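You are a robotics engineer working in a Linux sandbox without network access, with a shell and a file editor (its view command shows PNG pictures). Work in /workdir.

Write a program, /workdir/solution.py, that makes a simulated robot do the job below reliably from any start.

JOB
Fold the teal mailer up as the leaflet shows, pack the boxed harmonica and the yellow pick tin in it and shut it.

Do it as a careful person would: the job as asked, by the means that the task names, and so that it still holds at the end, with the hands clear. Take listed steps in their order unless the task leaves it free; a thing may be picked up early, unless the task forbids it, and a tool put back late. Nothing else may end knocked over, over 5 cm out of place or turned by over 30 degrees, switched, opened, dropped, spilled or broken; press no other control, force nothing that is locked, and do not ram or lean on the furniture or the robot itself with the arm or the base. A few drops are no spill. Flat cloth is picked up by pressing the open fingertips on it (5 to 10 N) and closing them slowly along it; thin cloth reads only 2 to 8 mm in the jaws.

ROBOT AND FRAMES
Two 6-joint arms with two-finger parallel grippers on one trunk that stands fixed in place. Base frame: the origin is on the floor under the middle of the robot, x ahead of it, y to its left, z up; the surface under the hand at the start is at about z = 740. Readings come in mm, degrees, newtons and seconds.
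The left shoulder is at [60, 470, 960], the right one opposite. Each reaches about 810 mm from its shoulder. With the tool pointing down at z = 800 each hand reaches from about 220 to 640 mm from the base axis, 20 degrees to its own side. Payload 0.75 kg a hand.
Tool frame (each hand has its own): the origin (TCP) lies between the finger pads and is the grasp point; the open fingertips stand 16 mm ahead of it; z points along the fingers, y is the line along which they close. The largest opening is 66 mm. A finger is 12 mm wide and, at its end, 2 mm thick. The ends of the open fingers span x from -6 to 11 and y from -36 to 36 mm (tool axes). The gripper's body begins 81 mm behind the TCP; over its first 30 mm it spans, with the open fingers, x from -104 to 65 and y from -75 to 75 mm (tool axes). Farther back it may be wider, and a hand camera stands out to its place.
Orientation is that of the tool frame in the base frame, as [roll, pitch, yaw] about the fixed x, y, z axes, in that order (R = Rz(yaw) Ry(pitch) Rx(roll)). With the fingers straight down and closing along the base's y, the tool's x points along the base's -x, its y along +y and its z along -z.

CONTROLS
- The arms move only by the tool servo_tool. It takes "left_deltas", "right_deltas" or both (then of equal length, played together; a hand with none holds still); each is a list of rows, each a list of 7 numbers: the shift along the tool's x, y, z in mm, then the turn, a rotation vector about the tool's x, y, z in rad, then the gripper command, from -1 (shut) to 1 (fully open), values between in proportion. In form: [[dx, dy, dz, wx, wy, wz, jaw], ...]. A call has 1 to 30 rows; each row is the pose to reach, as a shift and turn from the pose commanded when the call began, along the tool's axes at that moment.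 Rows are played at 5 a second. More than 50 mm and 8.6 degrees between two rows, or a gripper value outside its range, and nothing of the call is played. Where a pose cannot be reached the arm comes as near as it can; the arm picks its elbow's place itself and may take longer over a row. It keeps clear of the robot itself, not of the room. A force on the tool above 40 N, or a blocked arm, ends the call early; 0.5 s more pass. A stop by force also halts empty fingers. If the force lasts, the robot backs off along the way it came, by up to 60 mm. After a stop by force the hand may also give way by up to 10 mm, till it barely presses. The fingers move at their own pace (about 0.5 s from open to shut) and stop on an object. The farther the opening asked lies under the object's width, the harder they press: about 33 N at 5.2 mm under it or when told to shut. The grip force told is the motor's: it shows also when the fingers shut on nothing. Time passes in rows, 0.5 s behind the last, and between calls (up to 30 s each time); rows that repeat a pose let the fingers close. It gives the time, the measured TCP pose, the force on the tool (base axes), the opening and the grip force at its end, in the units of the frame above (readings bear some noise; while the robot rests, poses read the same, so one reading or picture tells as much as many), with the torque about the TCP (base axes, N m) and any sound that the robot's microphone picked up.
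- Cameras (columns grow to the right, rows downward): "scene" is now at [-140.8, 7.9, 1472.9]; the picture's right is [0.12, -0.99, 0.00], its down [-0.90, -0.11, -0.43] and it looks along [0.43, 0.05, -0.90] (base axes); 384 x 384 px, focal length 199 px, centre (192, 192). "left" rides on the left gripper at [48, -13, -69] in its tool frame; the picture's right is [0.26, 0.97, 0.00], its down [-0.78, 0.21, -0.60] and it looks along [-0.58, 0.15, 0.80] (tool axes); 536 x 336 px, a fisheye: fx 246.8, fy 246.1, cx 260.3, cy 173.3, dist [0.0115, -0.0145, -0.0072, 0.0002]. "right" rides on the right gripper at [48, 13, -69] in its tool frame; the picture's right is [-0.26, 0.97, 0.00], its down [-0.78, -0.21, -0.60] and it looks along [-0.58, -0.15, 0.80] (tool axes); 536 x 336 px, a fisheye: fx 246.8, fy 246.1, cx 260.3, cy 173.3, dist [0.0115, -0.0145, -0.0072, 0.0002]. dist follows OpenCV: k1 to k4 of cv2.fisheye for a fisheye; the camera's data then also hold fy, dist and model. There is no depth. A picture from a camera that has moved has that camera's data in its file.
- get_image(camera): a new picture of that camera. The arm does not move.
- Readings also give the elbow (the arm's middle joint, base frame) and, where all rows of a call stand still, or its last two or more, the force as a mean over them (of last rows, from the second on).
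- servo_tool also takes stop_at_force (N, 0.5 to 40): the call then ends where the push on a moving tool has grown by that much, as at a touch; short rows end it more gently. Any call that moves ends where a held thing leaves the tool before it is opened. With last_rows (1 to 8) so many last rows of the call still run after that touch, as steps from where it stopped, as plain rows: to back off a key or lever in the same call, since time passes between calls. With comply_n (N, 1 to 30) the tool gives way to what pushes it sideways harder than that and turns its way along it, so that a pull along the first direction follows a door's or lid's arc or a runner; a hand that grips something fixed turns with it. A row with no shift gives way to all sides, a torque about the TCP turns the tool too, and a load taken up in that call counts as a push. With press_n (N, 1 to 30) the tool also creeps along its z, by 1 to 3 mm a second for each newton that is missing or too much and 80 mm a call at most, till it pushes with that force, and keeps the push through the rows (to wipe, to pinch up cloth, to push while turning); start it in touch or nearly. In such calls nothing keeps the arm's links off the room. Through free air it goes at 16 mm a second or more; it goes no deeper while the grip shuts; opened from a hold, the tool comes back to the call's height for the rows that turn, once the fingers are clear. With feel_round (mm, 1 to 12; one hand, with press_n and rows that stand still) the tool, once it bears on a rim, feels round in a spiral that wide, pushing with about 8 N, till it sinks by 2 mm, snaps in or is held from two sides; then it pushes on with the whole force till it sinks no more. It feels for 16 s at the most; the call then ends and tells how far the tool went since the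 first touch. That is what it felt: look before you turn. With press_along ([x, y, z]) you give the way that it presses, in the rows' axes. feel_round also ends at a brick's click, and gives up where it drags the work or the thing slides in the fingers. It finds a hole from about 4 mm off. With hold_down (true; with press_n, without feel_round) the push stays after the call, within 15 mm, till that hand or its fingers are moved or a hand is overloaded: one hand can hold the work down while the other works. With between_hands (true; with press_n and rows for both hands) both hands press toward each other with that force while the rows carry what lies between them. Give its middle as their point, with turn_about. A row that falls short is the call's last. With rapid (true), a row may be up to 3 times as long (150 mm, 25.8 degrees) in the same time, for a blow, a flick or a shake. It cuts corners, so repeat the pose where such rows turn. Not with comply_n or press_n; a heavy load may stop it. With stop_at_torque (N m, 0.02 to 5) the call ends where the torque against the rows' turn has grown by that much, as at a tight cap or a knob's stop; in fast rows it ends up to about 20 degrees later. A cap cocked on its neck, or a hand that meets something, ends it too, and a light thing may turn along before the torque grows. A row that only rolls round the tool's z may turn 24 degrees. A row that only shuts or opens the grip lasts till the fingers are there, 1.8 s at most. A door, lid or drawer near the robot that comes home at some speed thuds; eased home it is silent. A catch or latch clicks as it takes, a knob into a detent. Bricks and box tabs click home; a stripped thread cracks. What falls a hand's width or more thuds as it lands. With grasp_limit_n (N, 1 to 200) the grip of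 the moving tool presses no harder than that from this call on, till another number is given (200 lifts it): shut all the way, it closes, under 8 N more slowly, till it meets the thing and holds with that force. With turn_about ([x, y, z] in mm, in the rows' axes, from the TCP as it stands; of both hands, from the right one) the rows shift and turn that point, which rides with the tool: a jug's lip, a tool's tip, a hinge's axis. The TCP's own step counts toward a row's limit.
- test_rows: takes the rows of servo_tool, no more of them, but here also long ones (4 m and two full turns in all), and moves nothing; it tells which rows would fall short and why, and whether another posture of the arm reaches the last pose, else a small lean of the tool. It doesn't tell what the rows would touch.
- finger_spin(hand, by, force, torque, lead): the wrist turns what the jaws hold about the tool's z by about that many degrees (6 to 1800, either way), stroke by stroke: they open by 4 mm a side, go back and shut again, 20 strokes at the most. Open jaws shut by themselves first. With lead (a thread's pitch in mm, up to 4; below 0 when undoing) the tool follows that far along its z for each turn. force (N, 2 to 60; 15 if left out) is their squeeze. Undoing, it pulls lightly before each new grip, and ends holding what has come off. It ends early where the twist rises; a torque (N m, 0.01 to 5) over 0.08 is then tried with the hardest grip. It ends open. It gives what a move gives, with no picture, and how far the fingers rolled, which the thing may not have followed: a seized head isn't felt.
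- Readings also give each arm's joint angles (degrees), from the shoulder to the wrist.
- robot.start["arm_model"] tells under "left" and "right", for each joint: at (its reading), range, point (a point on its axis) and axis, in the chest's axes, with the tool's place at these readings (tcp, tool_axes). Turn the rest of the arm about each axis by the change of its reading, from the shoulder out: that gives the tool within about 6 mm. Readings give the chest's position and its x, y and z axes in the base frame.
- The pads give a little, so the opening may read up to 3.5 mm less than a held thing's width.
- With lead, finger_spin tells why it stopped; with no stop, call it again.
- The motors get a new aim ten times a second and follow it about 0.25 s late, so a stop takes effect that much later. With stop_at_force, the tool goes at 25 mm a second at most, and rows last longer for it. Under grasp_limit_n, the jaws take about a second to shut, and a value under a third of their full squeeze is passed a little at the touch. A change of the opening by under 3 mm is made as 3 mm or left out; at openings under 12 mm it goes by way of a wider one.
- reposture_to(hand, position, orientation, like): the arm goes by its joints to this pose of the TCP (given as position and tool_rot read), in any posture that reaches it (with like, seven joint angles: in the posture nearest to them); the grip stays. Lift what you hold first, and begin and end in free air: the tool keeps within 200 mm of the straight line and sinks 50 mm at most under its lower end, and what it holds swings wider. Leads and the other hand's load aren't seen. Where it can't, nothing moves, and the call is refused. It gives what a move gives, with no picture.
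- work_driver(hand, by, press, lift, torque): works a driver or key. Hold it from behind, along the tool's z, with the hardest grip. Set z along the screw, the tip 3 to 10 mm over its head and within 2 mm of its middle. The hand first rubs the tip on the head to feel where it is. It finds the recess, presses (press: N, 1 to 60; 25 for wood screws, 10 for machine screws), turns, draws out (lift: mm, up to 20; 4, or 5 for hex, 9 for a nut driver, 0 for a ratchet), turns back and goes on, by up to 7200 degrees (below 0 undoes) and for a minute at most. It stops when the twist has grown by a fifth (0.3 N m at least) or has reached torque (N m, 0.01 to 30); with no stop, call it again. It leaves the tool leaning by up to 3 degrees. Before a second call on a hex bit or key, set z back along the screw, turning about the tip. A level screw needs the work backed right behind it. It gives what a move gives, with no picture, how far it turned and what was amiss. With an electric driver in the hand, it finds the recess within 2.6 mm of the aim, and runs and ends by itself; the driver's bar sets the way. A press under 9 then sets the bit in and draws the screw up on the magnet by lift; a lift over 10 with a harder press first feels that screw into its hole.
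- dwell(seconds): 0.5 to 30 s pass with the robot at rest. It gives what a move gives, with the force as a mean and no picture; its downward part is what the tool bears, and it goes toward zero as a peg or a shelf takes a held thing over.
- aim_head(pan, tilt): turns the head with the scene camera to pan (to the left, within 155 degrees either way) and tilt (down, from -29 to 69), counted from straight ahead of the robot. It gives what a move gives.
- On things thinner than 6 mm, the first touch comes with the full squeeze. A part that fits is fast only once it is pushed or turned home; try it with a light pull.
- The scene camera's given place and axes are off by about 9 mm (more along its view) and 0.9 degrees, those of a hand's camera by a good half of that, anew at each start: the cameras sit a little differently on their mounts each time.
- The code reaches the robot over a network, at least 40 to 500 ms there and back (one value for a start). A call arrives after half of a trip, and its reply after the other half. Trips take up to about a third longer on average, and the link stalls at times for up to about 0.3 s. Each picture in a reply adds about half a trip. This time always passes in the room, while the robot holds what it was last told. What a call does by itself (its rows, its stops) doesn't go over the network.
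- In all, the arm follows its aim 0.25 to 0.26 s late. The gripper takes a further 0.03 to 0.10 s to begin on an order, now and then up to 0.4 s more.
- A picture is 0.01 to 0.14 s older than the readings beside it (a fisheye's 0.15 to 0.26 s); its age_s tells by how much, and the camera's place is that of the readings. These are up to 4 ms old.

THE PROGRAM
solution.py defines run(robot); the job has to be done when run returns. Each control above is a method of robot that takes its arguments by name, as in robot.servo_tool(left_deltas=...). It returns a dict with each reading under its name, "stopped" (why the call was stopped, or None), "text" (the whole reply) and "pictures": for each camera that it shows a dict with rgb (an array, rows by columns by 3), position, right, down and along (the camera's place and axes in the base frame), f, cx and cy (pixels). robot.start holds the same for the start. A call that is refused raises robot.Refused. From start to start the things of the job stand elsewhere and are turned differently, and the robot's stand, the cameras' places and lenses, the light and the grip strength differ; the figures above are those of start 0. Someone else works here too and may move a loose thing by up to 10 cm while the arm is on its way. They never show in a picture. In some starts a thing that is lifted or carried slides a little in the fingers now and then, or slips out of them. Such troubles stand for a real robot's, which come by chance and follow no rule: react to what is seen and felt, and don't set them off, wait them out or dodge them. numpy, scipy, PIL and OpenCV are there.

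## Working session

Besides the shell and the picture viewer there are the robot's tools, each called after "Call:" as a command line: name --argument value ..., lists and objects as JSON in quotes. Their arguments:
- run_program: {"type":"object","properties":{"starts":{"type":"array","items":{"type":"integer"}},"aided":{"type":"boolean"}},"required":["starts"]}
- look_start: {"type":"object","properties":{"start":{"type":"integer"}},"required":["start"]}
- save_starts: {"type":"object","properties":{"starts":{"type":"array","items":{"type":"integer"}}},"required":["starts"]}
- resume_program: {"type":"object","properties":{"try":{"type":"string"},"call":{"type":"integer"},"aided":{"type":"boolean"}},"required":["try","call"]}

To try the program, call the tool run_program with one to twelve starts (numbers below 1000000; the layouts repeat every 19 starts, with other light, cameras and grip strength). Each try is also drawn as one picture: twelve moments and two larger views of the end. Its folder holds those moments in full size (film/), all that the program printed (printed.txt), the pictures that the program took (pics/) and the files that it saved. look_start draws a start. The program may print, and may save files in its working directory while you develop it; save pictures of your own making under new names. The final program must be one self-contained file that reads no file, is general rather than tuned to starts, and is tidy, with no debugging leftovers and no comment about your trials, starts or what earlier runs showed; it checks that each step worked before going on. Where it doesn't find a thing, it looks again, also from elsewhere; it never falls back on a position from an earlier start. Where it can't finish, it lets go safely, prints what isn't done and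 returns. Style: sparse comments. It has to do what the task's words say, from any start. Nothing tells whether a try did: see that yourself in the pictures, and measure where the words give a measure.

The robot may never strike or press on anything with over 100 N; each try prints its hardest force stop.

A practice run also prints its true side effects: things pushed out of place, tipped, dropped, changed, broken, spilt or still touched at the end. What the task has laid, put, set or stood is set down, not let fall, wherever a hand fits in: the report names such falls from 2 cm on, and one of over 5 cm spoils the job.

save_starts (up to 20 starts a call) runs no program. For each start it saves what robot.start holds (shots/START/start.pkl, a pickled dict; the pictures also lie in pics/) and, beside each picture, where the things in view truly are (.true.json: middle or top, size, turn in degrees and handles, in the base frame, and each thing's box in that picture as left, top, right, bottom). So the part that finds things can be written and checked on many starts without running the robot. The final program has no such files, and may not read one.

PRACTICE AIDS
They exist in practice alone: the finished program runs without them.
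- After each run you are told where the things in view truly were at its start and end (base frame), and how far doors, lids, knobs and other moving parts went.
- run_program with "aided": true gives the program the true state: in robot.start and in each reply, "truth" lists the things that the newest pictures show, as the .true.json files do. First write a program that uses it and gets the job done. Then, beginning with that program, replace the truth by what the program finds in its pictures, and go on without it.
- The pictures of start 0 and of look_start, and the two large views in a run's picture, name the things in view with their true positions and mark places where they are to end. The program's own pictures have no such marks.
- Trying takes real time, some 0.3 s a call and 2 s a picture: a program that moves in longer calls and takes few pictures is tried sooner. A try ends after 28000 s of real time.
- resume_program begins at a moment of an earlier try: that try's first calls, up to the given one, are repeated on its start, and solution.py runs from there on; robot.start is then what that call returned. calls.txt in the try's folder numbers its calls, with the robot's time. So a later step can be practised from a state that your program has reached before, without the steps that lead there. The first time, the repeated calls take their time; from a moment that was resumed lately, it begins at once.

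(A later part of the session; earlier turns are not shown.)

```bash
cd /workdir && cat dev/bot.py dev/box.py
```

```text
TABLE = 740.0
TIP = np.array([3.6, 0, 15.7])
SLACK = np.array([[.32, .85, .45, .14, .11, .22], [.32, .5, .55, .25, .11, .3]])
STIFF = np.array([1.3, 3.5, 4.4, .75, 2.0, .2])
LOW, HIGH = np.array([-170, -100, 22, -171, 4, -172]), np.array([170, 68, 176, 171, 123, 172])
OPEN, SHUT = 66.0, 0.0
class Trouble(Exception): pass

class Pose(namedtuple('Pose', 'p R gap push', defaults=(OPEN, np.zeros(3)))):
    """The point between the fingertips, the tool's axes, the opening and the force put on the work."""
    def but(s, **kw): return s._replace(**kw)
    def moved(s, d): return s._replace(p=s.p + d)
    def back(s, d): return s.moved(-d * s.R[:, 2])

class Arm:
    lost = False
    def __init__(s, h, r):
        s.h, s.side = h, SIDE[h]
        s.off, s.shift = np.zeros(6), np.zeros(3)
        p, R = np.array(r[h + '_position'], float), rpy(r[h + '_tool_rot'])
        c, C = cam_of(r['pictures'][h])
        s.told = ((c - p) @ R, R.T @ C)
        s.mount = mount(h)
        s.read(r)
        s.aim, s.way, s.slack = s.q, np.ones(6), SLACK.copy()
        s.wish = s.q + s.give(s.q, np.zeros(3))
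        s.cmd = [fk(h, s.wish)[0], rpy(90 * np.round(np.array(r[h + '_tool_rot']) / 90))]
        s.goal = Pose(*s.pose())
    def read(s, r):
        h = s.h
        q = ik(h, np.array(r[h + '_position'], float), rpy(r[h + '_tool_rot']))
        s.q = q6(r[h + '_joint angles']) if q is None else q
        s.width = r[h + '_grip_width']
        s.force = np.array(r[h + '_ft_force'], float)
    def pose(s, q=None):
        p, R = fk(s.h, (s.q if q is None else q) + s.off)
        return p + s.shift + R @ TIP, R
    def error(s): return s.pose()[0] - s.goal.p
    def joints(s, w):
        q = ik(s.h, w.p - w.R @ TIP - s.shift, w.R)
        if q is None: return None
        q = q - s.off
        return q if ((LOW < q) & (q < HIGH)).all() else None
    def ease(s, *poses):
        """How many degrees the joints keep from their limits over these poses."""
        Q = [s.joints(w) for w in poses]
        return -1 if any(q is None for q in Q) else min(np.minimum(q - LOW, (HIGH - q) * [1, 3, 1, 1, 1, 1]).min() for q in Q)
    def carry(s, q, p, gap):
        """Keeps the wrist joints of q and brings the fingertips as near to p as the arm can."""
        for _ in range(3):
            now = s.pose(q)[0]
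            J = np.array([s.pose(q + e)[0] - now for e in np.eye(6)[:3]])
            q = np.clip(q + np.r_[np.linalg.solve(J @ J.T + .3 * np.eye(3), J @ (p - now)), 0, 0, 0], LOW, HIGH)
        return q, Pose(*s.pose(q), gap)
    def give(s, q, push):
        """How far the soft joints yield to the arm's weight and to a push on the work."""
        def work(q):
            p, R, elbow, wrist = fk(s.h, q, True)
            return 3 * p[2] + 4.5 * wrist[2] + 4 * elbow[2] + push @ (p + R @ TIP)
        return (np.array([work(q + .01 * e) for e in np.eye(6)]) - work(q)) / math.radians(10) / STIFF
    def lead(s, q, w):
        """The command that brings the joints to q against their give and friction."""
        s.aim, s.goal = q, w
        wish = q + s.give(q, w.push)
        moves = abs(wish - s.wish) > .03
        s.way = np.where(moves, np.sign(wish - s.wish), s.way)
        s.wish = np.where(moves, wish, s.wish)
        return *fk(s.h, wish + np.where(s.way > 0, s.slack[1], -s.slack[0])), w.gap
    def learn(s, gain):
        """Adapts the friction, or after a stop the command itself, to where the arm came to rest in free air."""
        if s.lost:
            s.cmd, s.lost = list(fk(s.h, s.wish + np.where(s.way > 0, s.slack[1], -s.slack[0]) + s.q - s.aim)), False
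            return
        k = (s.way > 0).astype(int), np.arange(6)
        s.slack[k] = np.clip(s.slack[k] + gain * np.clip((s.aim - s.q) * s.way, -.6, .6), SLACK[k] - .4, SLACK[k] + .5)
    def camera(s, q=None):
        p, R = s.pose(q)
        return p + R @ (s.mount[0] - TIP), R @ s.mount[1]

class Bot:
    def __init__(s, robot):
        s.robot = robot
        s.arms = {h: Arm(h, robot.start) for h in SIDE}
        s.L, s.R = s.arms['left'], s.arms['right']
    def other(s, a): return s.R if a is s.L else s.L
    def call(s, name, **kw):
        return getattr(s.robot, name)(**kw)
    def play(s, paths, **kw):
        """paths: for each arm, rows of joint angles and the pose that they stand for."""
        i = 0
        while i < len(next(iter(paths.values()))):
            args = {}
            for a, path in paths.items():
                p0, R0 = a.cmd
                rows = [a.lead(q, w) for q, w in path[i:i + 30]]
                args[a.h + '_deltas'] = [np.r_[(p - p0) @ R0, rotvec(R0.T @ R), gap / 33 - 1].tolist() for p, R, gap in rows]
                a.cmd = list(rows[-1][:2])
            r = s.call('servo_tool', **args, **kw)
            for a in s.arms.values(): a.read(r)
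            stop = r['stopped']
            if not stop:
                i += 30
                continue
            for a in paths: a.cmd, a.lost = list(fk(a.h, a.q + .75 * a.give(a.q, 0 * Z))), True
            row = re.search(r'row (\d+)', stop)
            # Card that slides off a finger counts as a lost grip; the readings of the jaws tell a real one.
            if row and 'left the tool' in stop:
                i += max(1, int(row[1]) - 1)
                continue
            for a in paths: a.aim, a.goal = a.q, Pose(*a.pose(), a.goal.gap)
            raise Trouble(stop)
    def swing(s, targets, hold=1):
        """Moves through free air: the fingertips on a straight line, the wrist joint by joint."""
        T = {a: a.joints(w) for a, w in targets.items()}
        if any(q is None for q in T.values()): raise Trouble('a pose is out of reach')
        n = max(max(np.linalg.norm(w.p - a.goal.p) / 30, abs(T[a] - a.aim)[3:].sum() / 7, ang(w.R, a.goal.R) / 6) for a, w in targets.items())
        for n in range(math.ceil(n + 1e-3), 300, 2):
            paths = {a: [a.carry(q, p, w.gap) for q, p in zip(np.linspace(a.aim, T[a], n + 1), np.linspace(a.pose(a.aim)[0], w.p, n + 1))]
                     for a, w in targets.items()}
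            if all(ang(u.R, v.R) < 6.8 for P in paths.values() for (_, u), (_, v) in zip(P, P[1:])): break
        s.play({a: path[1:] + path[-1:] * hold for a, path in paths.items()})
        if hold:
            for a in T: a.learn(.25)
    def follow(s, routes, step=25, turn=5, hold=0, **kw):
        """routes: for each arm, an equal number of poses to pass on straight lines."""
        at = {a: a.goal for a in routes}
        paths = {a: [] for a in routes}
        for legs in zip(*routes.values()):
            n = math.ceil(max(max(np.linalg.norm(w.p - at[a].p) / step, ang(at[a].R, w.R) / turn, np.linalg.norm(w.push - at[a].push) / 4, 1) for a, w in zip(routes, legs)) - 1e-6)
            for a, w in zip(routes, legs):
                u, at[a] = at[a], w
                for t in np.arange(1, n + 1) / n:
                    v = Pose(u.p + t * (w.p - u.p), u.R @ rodr(t * rotvec(u.R.T @ w.R)), u.gap + t * (w.gap - u.gap), u.push + t * (w.push - u.push))
                    q = a.joints(v)
                    if q is None: raise Trouble(f'the {a.h} hand cannot reach {v.p.round()}')
                    paths[a].append((q, v))
        s.play({a: path + path[-1:] * hold for a, path in paths.items()}, **kw)
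    def go(s, a, *route, **kw): s.follow({a: route}, **kw)
    def settle(s, a, tol=1.6):
        for _ in range(3):
            if np.linalg.norm(a.error()) < tol: break
            a.learn(.5)
            a.way = np.where(abs(a.aim - a.q) > .12, np.sign(a.aim - a.q), a.way)
            s.play({a: [(a.aim, a.goal)]})
    def insist(s, a, way, rows=4):
        """Pushes along way as hard as it takes to bring the fingertips to their goal."""
        soft = (a.pose(a.aim + a.give(a.aim, way) - a.give(a.aim, 0 * way))[0] - a.pose(a.aim)[0]) @ way
        for _ in range(3):
            more = np.clip(-.8 * a.error() @ way / soft, -1, 2.5)
            s.go(a, a.goal.but(push=a.goal.push + more * way), hold=rows)
    def look(s, a):
        pic = s.call('get_image', camera=a.h)['pictures'][a.h]
        c, R = cam_of(pic)
        R = R @ a.told[1].T
        q = ik(a.h, c - R @ a.told[0], Rot.from_matrix(R).as_matrix())
        pic['q'] = a.q if q is None else q
        return pic

def mirrored(half): return half + [(x, -y) for x, y in half[::-1]]
# name: parent, point of the crease, way from the crease into the panel, outline on the flat blank
PANELS = {
    'base': (None, None, None, mirrored([(-53.5, 88.3), (53.5, 88.3)])),
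    'front': ('base', (-53.5, 0), (-1, 0), mirrored([(-104.5, 3), (-108, 8.5), (-114.6, 10.5), (-114.6, 84.8), (-53.5, 84.8)])),
    'back': ('base', (53.5, 0), (1, 0), mirrored([(53.5, 84.8), (114.6, 84.8)])),
    'lid': ('back', (114.6, 0), (1, 0), mirrored([(114.6, 77), (218.5, 77)])),
    'tuck': ('lid', (218.5, 0), (1, 0), mirrored([(218.5, 72.3), (253, 72.3), (261, 70.8), (267.4, 66.5), (271.8, 60), (273.3, 52)]))}
for h, s in SIDE.items():
    ear = [(57, 84.8), (61, 134), (98, 134), (111.5, 110), (113, 84.8)]
    for name, parent, y, line in (
            ('front ear', 'front', 84.8, [(-x, y) for x, y in ear[::-1]]), ('back ear', 'back', 84.8, ear),
            ('outer', 'base', 88.3, [(-55, 88.3), (-55, 149.2), (55, 149.2), (55, 88.3)]),
            ('top', h + ' outer', 149.2, [(-52, 149.2), (-51.5, 156.3), (51.5, 156.3), (52, 149.2)]),
            ('inner', h + ' top', 156.3, [(-51.5, 156.3), (-48, 216), (48, 216), (51.5, 156.3)]),
            ('wing', 'lid', 77, [(118, 77), (120, 87), (124, 96), (131, 106), (140, 114.5), (150, 121.7), (162, 129), (194, 129), (211.5, 80), (212, 77)])):
        PANELS[f'{h} {name}'] = (parent, (0, s * y), (0, s), [(x, s * y) for x, y in line[::s]])
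CARD = 1.5

class Box:
    def __init__(s, x, y, yaw):
        s.at = np.array([x, y, yaw], float)
        s.fold = dict.fromkeys(list(PANELS)[1:], 0.0)
    def frames(s, fold=None, at=None):
        """For each panel (R, t), which take a point of the flat blank to its place in the room."""
        x, y, yaw = s.at if at is None else at
        fold = {**s.fold, **(fold or {})}
        F = {'base': (rot(Z, yaw), np.array([x, y, TABLE]))}
        for name, (parent, p, d, _) in PANELS.items():
            if parent:
                R, t = F[parent]
                G, p = rot([d[1], -d[0], 0], fold[name]), np.array([*p, CARD])
                F[name] = R @ G, t + R @ (p - G @ p)
        return F
    def place(s, p, R=np.eye(3), on='base', **fold):
        G, t = s.frames({k.replace('_', ' '): v for k, v in fold.items()})[on]
        return t + G @ np.array(p, float), G @ R
```

```bash
cd /workdir && cat dev/cal.py dev/steps.py dev/harness.py dev/e1.py dev/e2.py dev/mk.py dev/dry.py
```

```text
def planar(x, y, yaw): return np.array([x, y, TABLE]), rot(Z, yaw)
def match_blank(pic, c, R, yaws, cell=4):
    xs, ys = np.arange(-100, 860, cell), np.arange(-480, 480, cell)
    G = np.stack([*np.meshgrid(xs, ys, indexing='ij'), np.full((len(xs), len(ys)), TABLE + 2)], -1)
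    P = (G - c) @ R
    uv = project(pic, P)
    H, W = pic['rgb'].shape[:2]
    t = sample(tealness(pic['rgb']), uv) * ((uv >= 0) & (uv <= [W - 1, H - 1])).all(-1) * (P[..., 2] > .3 * np.linalg.norm(P, axis=-1))
    seen = (1.0 * (t > .06) - (t < -.06)).astype(np.float32)
    half = np.concatenate(OUTLINE); poly = np.concatenate([half, half[::-1] * [1, -1]])
    n, best = 310 // cell, (-1, 0, 0, 0)
    for yaw in yaws:
        m = np.zeros((2 * n + 1, 2 * n + 1), np.uint8)
        cv2.fillPoly(m, [np.round((poly @ rot(Z, yaw)[:2, :2].T / cell + n)[:, ::-1] * 16).astype(np.int32)], 1, shift=4)
        k = (2.0 * m - cv2.dilate(m, np.ones((17, 17)))).astype(np.float32)
        sc = cv2.filter2D(seen, -1, k, borderType=cv2.BORDER_CONSTANT) / abs(k).sum()
        i, j = np.unravel_index(sc.argmax(), sc.shape)
        best = max(best, (sc[i, j], xs[i], ys[j], yaw))
    return best[0], np.array(best[1:], float)

def pointing(d, spin):
    d = np.array(d, float); d /= np.linalg.norm(d)
    ax = np.cross(-Z, d)
    return (rot(ax, math.degrees(math.acos(-d[2]))) if np.linalg.norm(ax) > 1e-6 else np.eye(3)) @ tool(spin)

VIEWS = [((-40, 170, 190), (0, 0), -50), ((10, 110, 110), (.1, -.25), -130), ((20, 30, 120), (.3, -.7), -170), ((0, 40, 130), (.2, -.6), 0),
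         ((-60, 60, 110), (-.35, -.35), 10), ((60, 170, 100), (-.2, .15), -70), ((-30, -10, 110), (0, -.4), -90)]
def calibrate(b):
    pic = b.robot.start['pictures']['scene']
    score, box = match_blank(pic, *cam_of(pic), range(-180, 180, 3))
    print('scene', score, box)
    shots = []
    for a in (b.L, b.R):
        o = b.R if a is b.L else b.L
        b.swing({o: Pose(np.array([350, o.side * 320, 980.]), tool(-o.side * 50))}, hold=0)
        pics = []
        for p, d, spin in VIEWS:
            p = np.array([np.clip(box[0] + 30, 340, 370) + p[0], .5 * box[1] + a.side * p[1], TABLE + p[2]])
            R = pointing([d[0], a.side * d[1], -1], a.side * spin)
            while a.joints(Pose(p, R)) is None: p[1] += 5 * a.side
            b.swing({a: Pose(p, R)}, hold=2)
            pics.append(b.look(a))
        a.mount, ok = fit_mount(a.h, pics)
        print(a.h, 'mount', ok, (a.mount[0] - mount(a.h)[0]).round(1))
        shots += [(a, p) for p in pics]
    data = []
    for a, pic in shots:
        c, R = a.camera(pic['q'])
        pb, Rb = planar(*match_blank(pic, c, R, box[2] + np.arange(-12, 13, 3))[1])
        c, R, n, e = fit_flat(pic, (c - pb) @ Rb, Rb.T @ R, sched=(30, 20, 12, 8, 5, 4, 3))
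        print(a.h, n, e and round(e[3], 2))
        if n > 80: data.append((a, pic, *e[:3]))
    def res(v):
        pb, Rb = planar(*v[:3])
        for a, x in zip((b.L, b.R), v[3:].reshape(2, 9)): a.off, a.shift = x[:6], x[6:]
        out = [v[3:] * .5]
        for a, pic, Q, t, n in data:
            c, R = a.camera(pic['q'])
            out.append(((project(pic, (Q @ Rb.T + pb - c) @ R) - t) * n).sum(1))
        return np.concatenate(out)
    v = least_squares(res, np.r_[box, np.zeros(18)]).x
    v = least_squares(res, v, loss='soft_l1').x
    print('cal', np.median(abs(res(v))), v.round(2))
    b.box = Box(*v[:3])
    for a in b.arms.values(): a.goal = Pose(*a.pose(a.aim))

MIRROR = np.diag([1., -1, 1])
def sided(a, p, R):
    """A point and axes given for the left hand, mirrored for the right one."""
    return (np.array(p, float), R) if a.side > 0 else (MIRROR @ p, MIRROR @ R @ MIRROR)
def lean(out=0, ahead=0, spin=0):
    """The left tool's axes: spun about its length, its top leant toward the lid and then to its own side."""
    return rot(X, -out) @ rot(Y, ahead) @ tool(spin)
def at(b, a, p, R, gap=SHUT, finger=0, push=(0, 0, 0)):
    """The hand's pose for a place in the box's frame; finger picks one fingertip in place of the middle."""
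    p, R = sided(a, np.array(p, float) - R[:, 1] * finger * gap / 2, R)
    G, t = b.box.frames()['base']
    return Pose(t + G @ p, G @ R, gap, G @ sided(a, push, R)[0])
def parked(a): return Pose(np.array([330, a.side * 290, 950.]), sided(a, np.zeros(3), lean(10, 0, -60))[1])

def hold(b, a, p, R, gap=OPEN, force=9, high=60):
    w = at(b, a, [*p, 4], R, gap)
    b.swing({a: w.back(high)}, hold=0)
    b.go(a, w.back(10), hold=1); b.settle(a, 2.5)
    b.go(a, w, w.but(push=-force * Z), step=4)
def let_go(b, a, high=60):
    w = a.goal.but(push=0 * Z)
    b.go(a, w, w.back(8), w.back(high), step=15)

def drag(b, goal):
    """Slides the flat blank by two fingertips in the notches between its back ears and wings."""
    arms, start = list(b.arms.values()), b.box.at
    def notch(a, y, z, push=0):
        leans = [(out, ahead) for out in (15, 25, 35, 45, 55) for ahead in (0, -10, -20, -30)]
        pose = lambda l, y, z, push=0: at(b, a, [118, y, z + 3], lean(*l, -90), push=-push * Z)
        return pose(max(leans, key=lambda l: min(a.ease(pose(l, 95, 0), pose(l, 125, 40)), 25) + .4 * l[1] - .02 * abs(l[0] - 30)), y, z, push)
    b.swing({a: notch(a, 125, 40) for a in arms})
    b.follow({a: [notch(a, 112, 7)] for a in arms}, hold=1)
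    for a in arms: b.settle(a, 2)
    b.follow({a: [notch(a, 110, 0), notch(a, 110, 0, 1.2), notch(a, 88, 0, 1.2)] for a in arms}, step=4); show(b, 'notch', arms)
    routes = {a: [] for a in arms}
    for b.box.at in np.linspace(start, goal, 5)[1:]:
        for a in arms: routes[a].append(notch(a, 90, 0, 1.2))
    b.follow(routes, step=6, turn=2, hold=1); show(b, 'moved', arms)
    b.follow({a: [notch(a, 100, 0), notch(a, 106, 8), notch(a, 125, 40)] for a in arms}, step=15)

def about(b, a, crease, out, R):
    """Poses of the outer fingertip at radius r and some degrees round a crease that lies on the table."""
    finger = np.sign(out @ R[:, 1])
    toe = 4.85 * abs(R[2, 0]) + max(0, -2.2 * finger * R[2, 1])
    def tip(r, deg, gap=OPEN, shift=0):
        return at(b, a, np.r_[crease, toe] + r * (out * cos(deg) + Z * sin(deg)) + shift, R, gap, finger)
    return tip
def pry(b, a, name, tip, r):
    """Bends a flat panel off the table by the friction of a fingertip on its cut edge; each go leaves it a little higher."""
    inward = tip(r - 1, 0).p - tip(r, 0).p
    reach = tip(r, 0).p - [60, 470 * a.side, 0]
    askew = math.degrees(math.atan2(np.cross(inward, reach)[2], inward @ reach))
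    # The arm is stiff along its reach, and only a push near that line keeps the finger from skidding.
    push = 14 * rot(Z, np.clip(.65 * askew, -20, 20)) @ inward
    b.swing({a: tip(r + 6, 0).moved(45 * Z)})
    for _ in range(8):
        b.go(a, tip(r + 7, 0).moved(5 * Z), hold=1); b.settle(a, 2)
        b.go(a, tip(r + 6, 0).but(push=-3.5 * Z), *[tip(r - 3, 0).but(push=6.5 * inward - 3.5 * Z)] * 3,
             tip(r - 2, 0).but(push=push - 3 * Z), step=3)
        b.go(a, *[tip(r - 2, t).but(push=push) for t in (0, 0, 0, *range(1, 9), *range(10, 31, 2))]); show(b, 'up', [a])
        b.go(a, tip(r, 30), tip(r + 14, 30), hold=1)
        see(b, [a], name)
        if b.box.fold[name] > 8: return
    raise Trouble(f'the {name} panel does not come off the table')
def scoop(tip, r, **kw):
    """Fingertip poses that take a pried panel from its slant up to 60 degrees."""
    return [tip(r + 5, 2, **kw), *[tip(k * r, t, **kw) for k, t in ((.95, 2), (.83, 9), (.75, 23), (.72, 40), (.73, 54))]]

def raise_back(b, a):
    o = b.other(a)
    hold(b, o, (70, 50), lean(20, 0, -90), force=16)
    z = -np.array([sin(35), cos(35), 0])
    flat = np.array([np.cross(Z, z), Z, z]).T
    def grip(wall, ear, gap=SHUT, finger=0, down=0):
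        p, R = b.box.place([88, 110, CARD], flat, 'left back ear', back=wall, left_back_ear=ear)
        G, t = b.box.frames()['base']
        return at(b, a, (p - t) @ G + G.T @ R[:, 1] * finger * CARD, G.T @ R, gap, finger, -down * Z)
    tip = about(b, a, (86, 84.8), Y, rot(X, 50) @ flat)
    pry(b, a, a.h + ' back ear', tip, 49)
    b.go(a, tip(56, 1), tip(41, 1), tip(37, 12), tip(35, 30), grip(0, 50, OPEN, -1), step=3); show(b, 'lift', [a])
    b.go(a, grip(0, 50, 8, -1), step=4); show(b, 'closing', [a])
    b.go(a, grip(0, 50), hold=3); show(b, 'grip', [a])
    let_go(b, o); b.swing({o: parked(o)})
    mark(b, 'gripped')
    path = lambda wall, down=0: grip(wall, np.interp(wall, [0, 45, 90, 120, 155], [50, 35, 0, -20, -35]), down=down)
    start, route = b.box.at.copy(), []
    for wall in range(10, 91, 10):
        b.box.at = start + (np.array([385, 0, 0]) - start) * np.clip((wall - 20) / 70, 0, 1)
        route.append(path(wall))
    b.go(a, *route[:3], step=8, turn=3); show(b, '30', [a])
    b.go(a, *route[3:6], step=8, turn=3); show(b, '60', [a])
    b.go(a, *route[6:], step=8, turn=3); show(b, '90', [a])
    for wall in (105, 120, 135, 150):
        b.go(a, path(wall, 5), turn=3, hold=1); show(b, wall, [a])
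    b.call('dwell', seconds=5)
    b.go(a, *map(path, range(140, 89, -10)), turn=3, hold=1); show(b, 'back', [a])
    b.go(a, grip(90, 10), hold=1)
    b.go(a, grip(90, 10, 30), hold=2); show(b, 'open', [a])
    b.go(a, grip(90, 10, 30).back(60)); show(b, 'away', [a])

def raise_front(b, a):
    o = b.other(a)
    hold(b, o, (24, -3), lean(0, 20, 0), force=16); show(b, 'hold', [o])
    tip = about(b, a, (-53.5, 30), -X, rot(Y, -12) @ lean(35, 0, -90))
    pry(b, a, 'front', tip, 61)
    b.go(a, *scoop(tip, 61), step=3); show(b, 'scoop', [a])
    push = lambda deg: tip(50, deg, gap=24, shift=40 * Y)
    b.go(a, tip(47, 65, shift=10 * Y), tip(49, 76, gap=44, shift=25 * Y), push(88), step=4); show(b, '90', [a, o])
    for wall in (110, 130, 145, 155):
        b.go(a, *[push(t - 5) for t in (wall - 10, wall - 5, wall)], step=4, hold=1); show(b, wall, [a, o])
    b.call('dwell', seconds=5)
    b.go(a, *map(push, range(140, 69, -10)), step=6, hold=1); show(b, 'back', [a, o])
    b.go(a, push(70).moved(30 * Z), push(70).back(90))
    let_go(b, o); show(b, 'done', [a, o])

def on_front(b, a, gap=SHUT, down=0):
    return at(b, a, [-53.5, 20, 38], lean(32, 0, -90), gap, push=-down * Z)
def grasp_front(b, a):
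    b.box.at[:2] = b.box.place([-36 * cos(b.box.fold['front']), 0, 0])[0][:2]
    b.box.fold['front'] = 90
    w = on_front(b, a, 30)
    b.swing({a: w.back(70)}, hold=0)
    b.go(a, w.back(36), hold=1); b.settle(a, 2)
    b.go(a, w, step=8, hold=1); b.settle(a)
    b.go(a, on_front(b, a), hold=3); show(b, 'grasp', [a])
def shift_box(b, a, to):
    route = []
    for b.box.at in np.linspace(b.box.at, to, 5)[1:]: route.append(on_front(b, a))
    b.go(a, *route, step=8, turn=3, hold=1); b.settle(a)
def release_front(b, a):
    b.go(a, on_front(b, a), hold=1)
    b.go(a, on_front(b, a, 30), hold=1)
    b.go(a, on_front(b, a, 30).back(70), step=15)

def fold_ear(b, a, wall, to):
    e = 1 if wall == 'back' else -1
    R = lean(44, -27, -184) if e > 0 else lean(45, -3, -175)
    def tip(deg, force=0, r=38):
        along, normal = np.array([-e * sin(deg), cos(deg), 0]), np.array([e * cos(deg), sin(deg), 0])
        return at(b, a, [e * (53.5 + 22 * cos(b.box.fold[wall])), 84.8, 24] + r * along + 6.5 * normal, R, push=-force * normal)
    start = b.box.fold[f'{a.h} {wall} ear'] - 18
    b.swing({a: tip(start, r=65).back(60)}, hold=0)
    b.go(a, tip(start, r=65), tip(start), step=12)
    for t in (60, 120):
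        b.go(a, *[tip(t, max(t, 0) / 60) for t in np.linspace(start, t, 6)], step=6, hold=1); show(b, t, [a]); start = t
    b.go(a, *[tip(t, max(t, 0) / 60) for t in np.linspace(start, to, 6)], step=6, hold=1); show(b, to, [a, b.other(a)])
    b.insist(a, a.goal.push / np.linalg.norm(a.goal.push), 6); show(b, a.goal.push, [a, b.other(a)])
    b.go(a, *[tip(t, (t - 80) / 30) for t in np.linspace(to, 80, 5)], tip(70), step=8)
    b.go(a, tip(70).back(90)); show(b, 'away', [a])

def tip_box(b, a, deg):
    """The hand on the front wall tips the box up about the base's edge on its own side."""
    G, pivot = rot(X, -deg), np.array([0, 88, 0])
    return at(b, a, pivot + G @ ([-53.5, 20, 38] - pivot) + deg / 4 * Z, G @ lean(32, 0, -90))
def raise_side(b, a):
    o = b.other(a)
    under = lambda y, z, gap=OPEN: at(b, a, [-15, y, z], lean(50, 10, 0), gap, 1)
    b.swing({a: under(240, 50)}, hold=0)
    b.go(o, tip_box(b, o, 7), hold=1); show(b, 'tipped', [o])
    b.go(a, under(232, 7), hold=1); b.settle(a, 2)
    b.go(a, under(195, 6), step=8); show(b, 'under', [a])
    b.follow({a: [under(194, 14), under(189, 35)], o: [on_front(b, o), on_front(b, o, down=8)]}, step=6, hold=1); show(b, 'down', [a, o])
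    b.go(a, *[under(*k) for k in ((170, 66, 56), (140, 89, 46), (103, 98, 46), (80, 98, 46), (62, 91, 46))], step=6, hold=2); show(b, 'up', [a])
    b.go(a, under(90, 100, 46), under(140, 92, 46), under(185, 75, 46), step=10); show(b, 'rest', [a])
    b.go(a, under(200, 130, 46))
def roll_side(b, a):
    o = b.other(a)
    def jaws(y, z, out, gap): return at(b, a, [-5, y, z], lean(out, np.interp(out, [0, 30], [-14, -22]), -180), gap, 1)
    b.swing({a: jaws(185, 115, 30, 50)}, hold=0)
    b.go(a, jaws(175, 72, 30, 50), hold=1); b.settle(a, 2); show(b, 'ready', [a])
    b.go(a, *[jaws(*k) for k in ((124, 90, 28, 50), (98, 91, 26, 50), (76, 82, 25, 52), (65, 73, 25, 49))], step=5); show(b, 'over', [a])
    b.go(a, *[jaws(*k) for k in ((56, 67, 25, 44), (51, 60, 22, 43), (50, 49, 14, 42), (52, 37, 6, 39), (58, 26, 0, 33))], step=5); show(b, 'down', [a])
    pinch = lambda gap: at(b, a, [-5, 84.8, 20], lean(0, -14, -180), gap)
    b.go(o, on_front(b, o, down=2))
    for gap in (20, 12, 0):
        b.go(a, pinch(gap), hold=3); show(b, gap, [a])
    b.go(a, pinch(24), hold=2); show(b, 'open', [a])
    top = lambda z, force=0, gap=SHUT: at(b, a, [-5, 84.8, z], lean(12, -14, -180), gap, push=-force * Z)
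    b.go(a, top(80, gap=24), step=12, hold=1); a.learn(.3)
    b.go(a, top(74), hold=3); b.settle(a); show(b, 'near', [a])
    b.go(a, top(65), top(65, 16), step=3, hold=2); show(b, 'press', [a])
    b.go(a, top(66), top(80), top(95).moved(at(b, a, [0, 30, 0], DOWN).p - at(b, a, [0, 0, 0], DOWN).p)); show(b, 'off', [a])
def right_back(b, a, to):
    """Pushes the back wall upright by the lid's wing."""
    def tip(wall, off=0):
        p, _ = b.box.place([172, 105, -6 - off], on='left wing', back=wall)
        G, t = b.box.frames()['base']
        return at(b, a, (p - t) @ G, lean(45, 22, 0))
    now = b.box.fold['back']
    b.swing({a: tip(now, 14).back(70)}, hold=0)
    b.go(a, tip(now, 14), hold=1); b.settle(a, 2)
    b.go(a, tip(to), step=5, hold=2); show(b, 'upright', [a])
    b.go(a, tip(now, 10), tip(now, 10).back(60)); show(b, 'off', [a])

import base64, copy
np.set_printoptions(suppress=True, linewidth=220, precision=2)
LOG = []
SHORT = {'front wall': 'F', 'back wall': 'B', 'lid': 'lid', 'tuck flap': 'tuck'}
for _s in ('left', 'right'):
    for _n, _k in (('front ear', 'fe'), ('back ear', 'be'), ('outer wall', 'o'), ('wall top', 't'), ('inner wall', 'i'), ('lid wing', 'w')): SHORT[f'{_s} {_n}'] = _s[0].upper() + _k
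def truth(r):
    T = {}
    for t in r.get('truth') or []:
        n = t['name'].replace('teal mailer ', '')
        if n in SHORT: T[SHORT[n]] = t['now']
        elif n == 'teal mailer': T['box'] = (*t['centre'], t['yaw'] + 90, t['tilt'])
        elif n[:6] in ('boxed ', 'yellow'): T[n[:6]] = (*t['centre'], t['yaw'])
    return T
def _call(s, name, **kw):
    r = getattr(s.robot, name)(**kw)
    s.n = getattr(s, 'n', 0) + 1
    s.last = r
    LOG.append(dict(n=s.n, name=name, kw=kw, r=r, state=copy.deepcopy({k: v for k, v in s.__dict__.items() if k not in ('robot', 'last')})))
    extra = [l for l in r['text'].split('\n') if not l.startswith(('time_s', 'left_', 'right_', 'chest', 'head', 'left joints', 'right joints', 'taken'))]
    if extra: print('TEXT', s.n, extra)
    return r
Bot.call = _call
STATES = {}
def mark(b, name):
    STATES[name] = pickle.dumps({k: v for k, v in b.__dict__.items() if k not in ('robot', 'r', 'last')})
    print('MARK', name, b.n)
SHOWN = {}
def show(b, tag='', arms=(), all=False):
    T = truth(b.last)
    T = {k: v for k, v in T.items() if all or np.abs(np.subtract(v, SHOWN.get(k, 0))).max() > .6}
    SHOWN.update(T)
    G, t = b.box.frames()['base']
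    if 'box' in T: T['box'] = tuple((np.array(T['box']) + [*getattr(b, 'gauge', (0, 0)), -741, 0, 0]).round(1).tolist())
    print(b.n, tag, *[f'{a.h[0]}:{((a.pose()[0] - t) @ G).round().astype(int)} e{(a.error() @ G).round(1)} w{a.width}' for a in arms],
          ' '.join(f'{k}={v}' for k, v in sorted(T.items()) ))
def cheat(b):
    T = truth(b.last)
    if 'box' in T:
        if not hasattr(b, 'gauge'): b.gauge = b.box.at[:2] - T['box'][:2]
        b.box.at = np.array([*(T['box'][:2] + b.gauge), T['box'][3]])
    for k, v in T.items():
        if k in LONG: b.box.fold[LONG[k]] = v
def see(b, arms, *names):
    for a in arms: b.look(a); cheat(b)
LONG = {'F': 'front', 'B': 'back', 'lid': 'lid', 'tuck': 'tuck'}
for _s in SIDE:
    for _n, _k in (('front ear', 'fe'), ('back ear', 'be'), ('outer', 'o'), ('top', 't'), ('inner', 'i'), ('wing', 'w')): LONG[_s[0].upper() + _k] = f'{_s} {_n}'
def resume(robot):
    b = Bot.__new__(Bot)
    import io
    class U(pickle.Unpickler):
        def find_class(s, m, n): return globals()[n] if n in ('Arm', 'Box', 'Bot', 'Pose') else super().find_class(m, n)
    b.__dict__.update(U(io.BytesIO(base64.b64decode(STATE))).load())
    b.robot, b.last = robot, robot.start
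    for a in b.arms.values(): a.read(b.last)
    return b
import sys, types
_m = types.ModuleType('devmod'); sys.modules['devmod'] = _m
for _n in ('Arm', 'Box', 'Pose'):
    if _n in globals(): globals()[_n].__module__ = 'devmod'; setattr(_m, _n, globals()[_n])
def run(robot):
    b = resume(robot) if STATE else Bot(robot)
    try: main(b)
    except Exception:
        import traceback; print(traceback.format_exc()[-900:])
    finally:
        pickle.dump(LOG, open('log.pkl', 'wb')); pickle.dump(STATES, open('states.pkl', 'wb'))
def park(b): b.swing({a: parked(a) for a in b.arms.values()})
def main(b):
    for x in b.arms.values(): x.slack = SLACK.copy()
    park(b)
    s = 1 if b.box.at[2] > 0 else -1
    drag(b, (330, -20 * s, 47 * s)); cheat(b)
    park(b); mark(b, 'dragged')
    raise_front(b, b.R if s > 0 else b.L); cheat(b); park(b); mark(b, 'front')
    raise_back(b, b.L if s > 0 else b.R); cheat(b); park(b); mark(b, 'back')
def park(b): b.swing({a: parked(a) for a in b.arms.values()})
def view(b, a, p=(0, 115, 110), R=lean(30, 0, -90)):
    b.swing({a: at(b, a, p, R)}, hold=2); b.look(a)
def main(b):
    a, o = b.L, b.R
    release_front(b, a); b.swing({a: parked(a)}); cheat(b)
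    grasp_front(b, o); shift_box(b, o, (392, -38 * a.side, 18 * a.side)); show(b, 'held', [o]); mark(b, 'held')
    raise_side(b, a); mark(b, 'raised')
    roll_side(b, a); mark(b, 'rolled')
    view(b, a); release_front(b, o); park(b); cheat(b); mark(b, 'walls')
import sys, pickle, base64, glob
# mk.py experiment.py [run-number call|mark]
argv = sys.argv[:]
parts = open('dev/parts').read().split()
src = ''.join(open(f'dev/{f}.py').read() for f in parts + ['harness'])
st = ''
if len(argv) > 2:
    d = glob.glob(f'runs/{int(argv[2]):03d}_*')[0]
    S = pickle.load(open(d + '/states.pkl', 'rb'))
    if argv[3].isdigit():
        if int(argv[3]) in S: raw = S[int(argv[3])]
        else:
            exec(open('dev/lib.py').read())
            e = [e for e in load(int(argv[2])) if e['n'] == int(argv[3])][0]
            raw = pickle.dumps(e['state'])
    else:
        raw = S[argv[3]]
    st = base64.b64encode(raw).decode()
    print(d, [l for l in open(d + '/printed.txt') if l.startswith('MARK ' + argv[3] + ' ')])
open('solution.py', 'w').write(src + f'\nSTATE = {st!r}\n' + ''.join(open(f).read() for f in argv[1].split(',')))
compile(open('solution.py').read(), 'solution.py', 'exec')
# dry.py 'code' : runs steps without the robot and reports what comes near
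exec(open('dev/lib.py').read())
class Fake: start = pickle.load(open('shots/4/start.pkl', 'rb'))
b = Bot(Fake); b.n = 0; b.box = Box(345, 0, 0); b.last = {}
ROWS = []; LIM = 8; FING = False
def play(s, paths, **kw):
    s.n += 1; near = {}; lo, hi = np.full(6, 999.), np.full(6, -999.)
    n = len(next(iter(paths.values())))
    for i in range(n):
        for a, path in paths.items():
            q, w = path[i]
            if abs(q - a.aim).max() > 25: near['JUMP'] = round(abs(q - a.aim).max())
            a.aim = a.q = q; a.goal = w; a.width = max(w.gap, 3); lo, hi = np.minimum(lo, q), np.maximum(hi, q)
        if i % 3 and i != n - 1: continue
        for a in paths:
            o = s.other(a).goal
            for k, v in clear(a.h, *a.goal[:3], s.box, None, o[:3], lim=LIM).items():
                if k == 'JOINT': near[k] = v
                elif FING or k[0] != 'f' or '/o' in k or 'plate' in k: near[a.h[0] + ':' + k] = min(v, near.get(a.h[0] + ':' + k, 99))
    ROWS.append((copy.deepcopy(s.box), [a.goal[:3] for a in s.arms.values()]))
    import inspect
    fr = [f for f in inspect.stack()[1:] if f.function not in ('swing', 'follow', 'go', 'settle')][0]
    if near: print(s.n, fr.function, ''.join(a.h[0] for a in paths), n, near)
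Bot.play = play
Bot.call = lambda s, name, **kw: {}
Bot.look = lambda s, a: None
def show(b, tag='', *a, **k): print('  --', b.n, tag)
def mark(b, n): pass
def cheat(b): pass
def see(b, arms, *names):
    for n in names: b.box.fold[n] = max(b.box.fold[n], 12)
def pic(*ns, **kw): cv2.imwrite('v/d.png', np.vstack([draw(ROWS[n - 1][0], ROWS[n - 1][1], **kw) for n in ns]))
for a in b.arms.values(): a.goal = parked(a); a.aim = a.q = a.joints(a.goal)
Arm.error = lambda s: np.zeros(3)
exec(sys.argv[1])
```

```bash
cd /workdir && cat runs/044_start4/printed.txt | cut -c1-260; tail -5 runs/044_start4/calls.txt | cut -c1-200; ls runs/044_start4 runs/044_start4/film; cat dev/geo.py dev/opt.py dev/lib.py dev/mont.py
```

```text
242 grasp r:[-55 -22  37] e[-1.4 -1.9 -1.1] w1.7 B=88.1 F=89.6 Lbe=81.5 Lfe=94.5 Ri=98.6 Ro=89.6 Rt=80.7 box=(391.8, 41.7, 0.0, -18.0, 0.0) boxed =(427.0, 414.0, 750.0, -150.0) yellow=(335.0, -280.0, 748.0, -90.0)
245 held r:[-54 -21  39] e[-0.7 -1.1  0.7] w1.7 box=(389.8, -37.3, 1.0, 18.0, 0.0)
MARK held 245
247 tipped r:[-54 -25  46] e[-0.7  0.  -1.3] w1.7 box=(388.8, -38.3, 11.0, 17.0, 7.0)
TEXT 252 ['stops so far: 1, the hardest at 45 N', 'stopped in row 5 (left hand): the force on the tool passed its limit at 45 N (the readings are from after the stop); the commanded pose is now the measured one']
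"solution.py", line 680, in run
    try: main(b)
         ~~~~^^^
  File "solution.py", line 694, in main
    raise_side(b, a); mark(b, 'raised')
    ~~~~~~~~~~^^^^^^
  File "solution.py", line 583, in raise_side
    b.go(a, under(195, 6), step=8); show(b, 'under', [a])
    ~~~~^^^^^^^^^^^^^^^^^^^^^^^^^^
  File "solution.py", line 298, in go
    def go(s, a, *route, **kw): s.follow({a: route}, **kw)
                                ~~~~~~~~^^^^^^^^^^^^^^^^^^
  File "solution.py", line 297, in follow
    s.play({a: path + path[-1:] * hold for a, path in paths.items()}, **kw)
    ~~~~~~^^^^^^^^^^^^^^^^^^^^^^^^^^^^^^^^^^^^^^^^^^^^^^^^^^^^^^^^^^^^^^^^^
  File "solution.py", line 271, in play
    raise Trouble(stop)
<run_path>.Trouble: stopped in row 5 (left hand): the force on the tool passed its limit at 45 N (the readings are from after the stop); the commanded pose is now the measured one

248 630.4 s servo_tool
249 631.5 s servo_tool
250 632.5 s servo_tool
251 633.5 s servo_tool
252 635.4 s servo_tool
runs/044_start4:
calls.txt
film
film.png
log.pkl
pics
printed.txt
solution.py
states.pkl

runs/044_start4/film:
00_574s.png
01_574s.png
02_574s.png
03_608s.png
04_608s.png
05_608s.png
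06_608s.png
07_608s.png
08_608s.png
09_635s.png
10_635s.png
11_635s.png
from scipy.spatial import ConvexHull
def cuboid(x, y, z): return np.array([[a, b, c] for a in x for b in y for c in z], float)
def hand_hulls(w):
    H = {}
    for s in (1, -1):
        P = []
        for k, xa, xb, ya, yb in ((0, -1.2, 8.5, 0, 2.2), (60, -23.1, 20.7, 6.1, 27.8), (97, -25, 25, 8, 30)):
            P += [[x, s * (w / 2 + y), 15.7 - k] for x in (xa, xb) for y in (ya, yb)]
        H['f+' if s > 0 else 'f-'] = np.array(P)
    H['rail'] = cuboid((-15, 17), (-75, 75), (-80, -106))
    H['mount'] = cuboid((-104, -62), (-23, 23), (-97, -150))
    H['arm'] = cuboid((-62, -20), (-23, 23), (-118, -155))
    H['cam'] = cuboid((36, 66), (-26, 26), (-64, -92))
    H['body'] = cuboid((-27, 29), (-33, 33), (-106, -215))
    return {k: v - TIP for k, v in H.items()}
def dense(P, ds=6):
    h = ConvexHull(P); out = []
    for tri in P[h.simplices]:
        n = int(max(np.linalg.norm(tri - np.roll(tri, 1, 0), axis=1)) / ds) + 1
        out += [tri[0] + (tri[1] - tri[0]) * i / n + (tri[2] - tri[0]) * j / n for i in range(n + 1) for j in range(n + 1 - i)]
    return np.unique(np.round(out), axis=0), np.unique(h.equations.round(5), axis=0)
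_HC = {}
def hand(w):
    w = round(w)
    if w not in _HC: _HC[w] = {k: (*dense(v, 8), v) for k, v in hand_hulls(w).items()}
    return _HC[w]
def panel_points(ds=6):
    out = {}
    for n, (_, _, _, line) in PANELS.items():
        L = np.array(line, np.float32); lo, hi = L.min(0), L.max(0)
        P = [(x, y) for x in np.arange(lo[0], hi[0], ds) for y in np.arange(lo[1], hi[1], ds) if cv2.pointPolygonTest(L, (float(x), float(y)), False) >= 0]
        for a, c in zip(L, np.roll(L, 1, 0)): P += list(np.linspace(a, c, int(np.linalg.norm(a - c) / 2.5) + 2))
        out[n] = np.c_[np.array(P), np.full(len(P), CARD)]
    return out
PP = panel_points()
def sdist(P, eq): return (eq[:, :3] @ P.T + eq[:, 3:]).max(0).min()
def clear(h, p, R, w, box=None, fold=None, other=None, lim=12, fine=False):
    rd = (lambda v: round(v, 1)) if fine else round
    """near things of a hand pose"""
    out = {}
    q = ik(h, p - R @ TIP, R)
    if q is None: out['REACH'] = 0
    elif not (q[1] < 66 and q[2] > 28 and 8 < q[4] < 120 and abs(q[5]) < 166 and abs(q[3]) < 166): out['JOINT'] = tuple(q.round().astype(int).tolist())
    H = hand(w)
    if box is not None: BP = {n: (PP[n] @ G.T + t - p) @ R for n, (G, t) in box.frames(fold).items()}
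    for k, (P, eq, V) in H.items():
        Q = P @ R.T + p
        z = (V @ R.T + p)[:, 2].min() - TABLE
        if z < lim and (k[0] != 'f' or z < -1): out[k + '/table'] = rd(z)
        d = np.maximum(Q[:, 0] - 165, Q[:, 2] - 835).min()
        if d < lim: out[k + '/plate'] = rd(d)
        if box is not None:
            for n, S in BP.items():
                d = sdist(S, eq) - CARD
                if d < (lim if k[0] != 'f' or fine else 3): out[k + '/' + n] = rd(d)
        if other is not None:
            p2, R2, w2 = other
            for k2, (_, eq2, _) in hand(w2).items():
                d = sdist((Q - p2) @ R2, eq2)
                if d < lim + 8: out[k + '/o' + k2] = rd(d)
    return out
def draw(box, hands, fold=None, views=((0, 90), (-90, 0), (180, 0), (-130, 30)), sc=1.0, size=420):
    faces = []
    for n, (G, t) in box.frames(fold).items():
        L = np.array(PANELS[n][3]); faces.append((np.c_[L, np.full(len(L), CARD)] @ G.T + t, (150, 150, 40)))
    for p, R, w in hands:
        for k, V in hand_hulls(w).items():
            Q = V @ R.T + p
            faces += [(Q[s], (60, 60, 200) if k == 'cam' else (110, 110, 110)) for s in ConvexHull(V).simplices]
    ims = []
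    for az, el in views:
        d = rot(Z, az) @ rot(Y, -el) @ X if el != 90 else Z
        r = np.cross(Z, d) if el != 90 else -Y
        r /= np.linalg.norm(r); u = np.cross(d, r)
        im = np.full((size, size, 3), 235, np.uint8); zb = np.full((size, size), -1e9); c0 = np.r_[box.at[:2], TABLE + 70]
        gx, gy = np.meshgrid(np.arange(size), np.arange(size))
        for P, col in faces:
            Q = np.c_[(P - c0) @ r * sc + size / 2, -(P - c0) @ u * sc + size / 2, (P - c0) @ d]
            m = np.zeros((size, size), np.uint8); cv2.fillPoly(m, [np.round(Q[:, :2]).astype(np.int32)], 1)
            e = np.zeros((size, size), np.uint8)
            if col[0] == 150: cv2.polylines(e, [np.round(Q[:, :2]).astype(np.int32)], True, 1)
            k = np.linalg.lstsq(np.c_[Q[:, :2], np.ones(len(Q))], Q[:, 2], rcond=1e-6)[0]
            z = np.clip(k[0] * gx + k[1] * gy + k[2], Q[:, 2].min(), Q[:, 2].max())
            n = np.linalg.svd(P - P.mean(0))[2][2]
            w = (m > 0) & (z > zb); zb[w] = z[w]; im[w] = np.array(col) * (.6 + .4 * abs(n @ np.array([.3, .5, .81]))); im[w & (e > 0)] = 0
        if el == 0: cv2.line(im, (0, int(size / 2 + 70 * sc)), (size, int(size / 2 + 70 * sc)), (0, 100, 200))
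        ims.append(im)
    return np.hstack(ims)
def score(a, poses, skip, other=None, lim=30):
    worst = (99, '')
    for w, fold in poses:
        q = a.joints(w)
        if q is None: return (-99, 'ik')
        worst = min(worst, (a.ease(w) * 1.5, 'joint'))
        for k, v in clear(a.h, *w[:3], b.box, fold, other, lim=lim, fine=True).items():
            if k == 'JOINT': continue
            if k[0] == 'f' and k.split('/')[1] in skip: 
                if v < -.5 + skip[k.split('/')[1]]: worst = min(worst, (v, k))
                continue
            worst = min(worst, (v, k))
    return round(float(worst[0]), 1), worst[1]
def search(f, lo, hi, n=150, m=250, keep=4, seed=0):
    rng = np.random.default_rng(seed); lo, hi = np.array(lo, float), np.array(hi, float)
    pop = sorted([(f(x), tuple(x)) for x in lo + (hi - lo) * rng.random((n, len(lo)))], reverse=True)[:keep]
    for s, x in pop:
        x = np.array(x)
        for i in range(m):
            y = np.clip(x + (hi - lo) * rng.normal(size=len(x)) * .12 * (1 - .85 * i / m) * (rng.random(len(x)) < .5), lo, hi)
            t = f(y)
            if t[0] >= s[0]: s, x = t, y
        print(s, x.round().astype(int).tolist(), flush=True)
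import sys, types, glob
for f in open('dev/parts').read().split(): exec(open(f'dev/{f}.py').read())
exec(open('dev/harness.py').read())
def load(n): return pickle.load(open(glob.glob(f'runs/{n:03d}_*')[0] + '/log.pkl', 'rb'))
def jac(h, q):
    p, R = fk(h, q); J = np.zeros((6, 6))
    for j in range(6):
        d = np.zeros(6); d[j] = .01
        p2, R2 = fk(h, q + d); J[:3, j] = (p2 - p) / 1000 / math.radians(.01); J[3:, j] = Rot.from_matrix(R2 @ R.T).as_rotvec() / math.radians(.01)
    return J
exec(open('dev/geo.py').read())
exec(open('dev/opt.py').read())
import sys, cv2, numpy as np
# usage: mont.py out cols scale files...   (hand pictures are turned upright with flag r)
out, cols, sc = sys.argv[1], int(sys.argv[2]), float(sys.argv[3])
fl = sys.argv[4:]
r = fl[0] == 'r'
if r: fl = fl[1:]
ims = []
for f in fl:
    im = cv2.imread(f)
    if r and 'scene' not in f: im = im[::-1, ::-1].copy()
    im = cv2.resize(im, None, fx=sc, fy=sc, interpolation=cv2.INTER_CUBIC if sc > 1 else cv2.INTER_AREA)
    cv2.putText(im, f.split('/')[-1][:-4], (4, 14), 0, 0.5, (0, 255, 255), 1)
    ims.append(im)
H = max(i.shape[0] for i in ims); W = max(i.shape[1] for i in ims)
ims = [np.pad(i, ((0, H - i.shape[0]), (0, W - i.shape[1]), (0, 0))) for i in ims]
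while len(ims) % cols: ims.append(ims[0] * 0)
cv2.imwrite(out, np.vstack([np.hstack(ims[k:k + cols]) for k in range(0, len(ims), cols)]))
```

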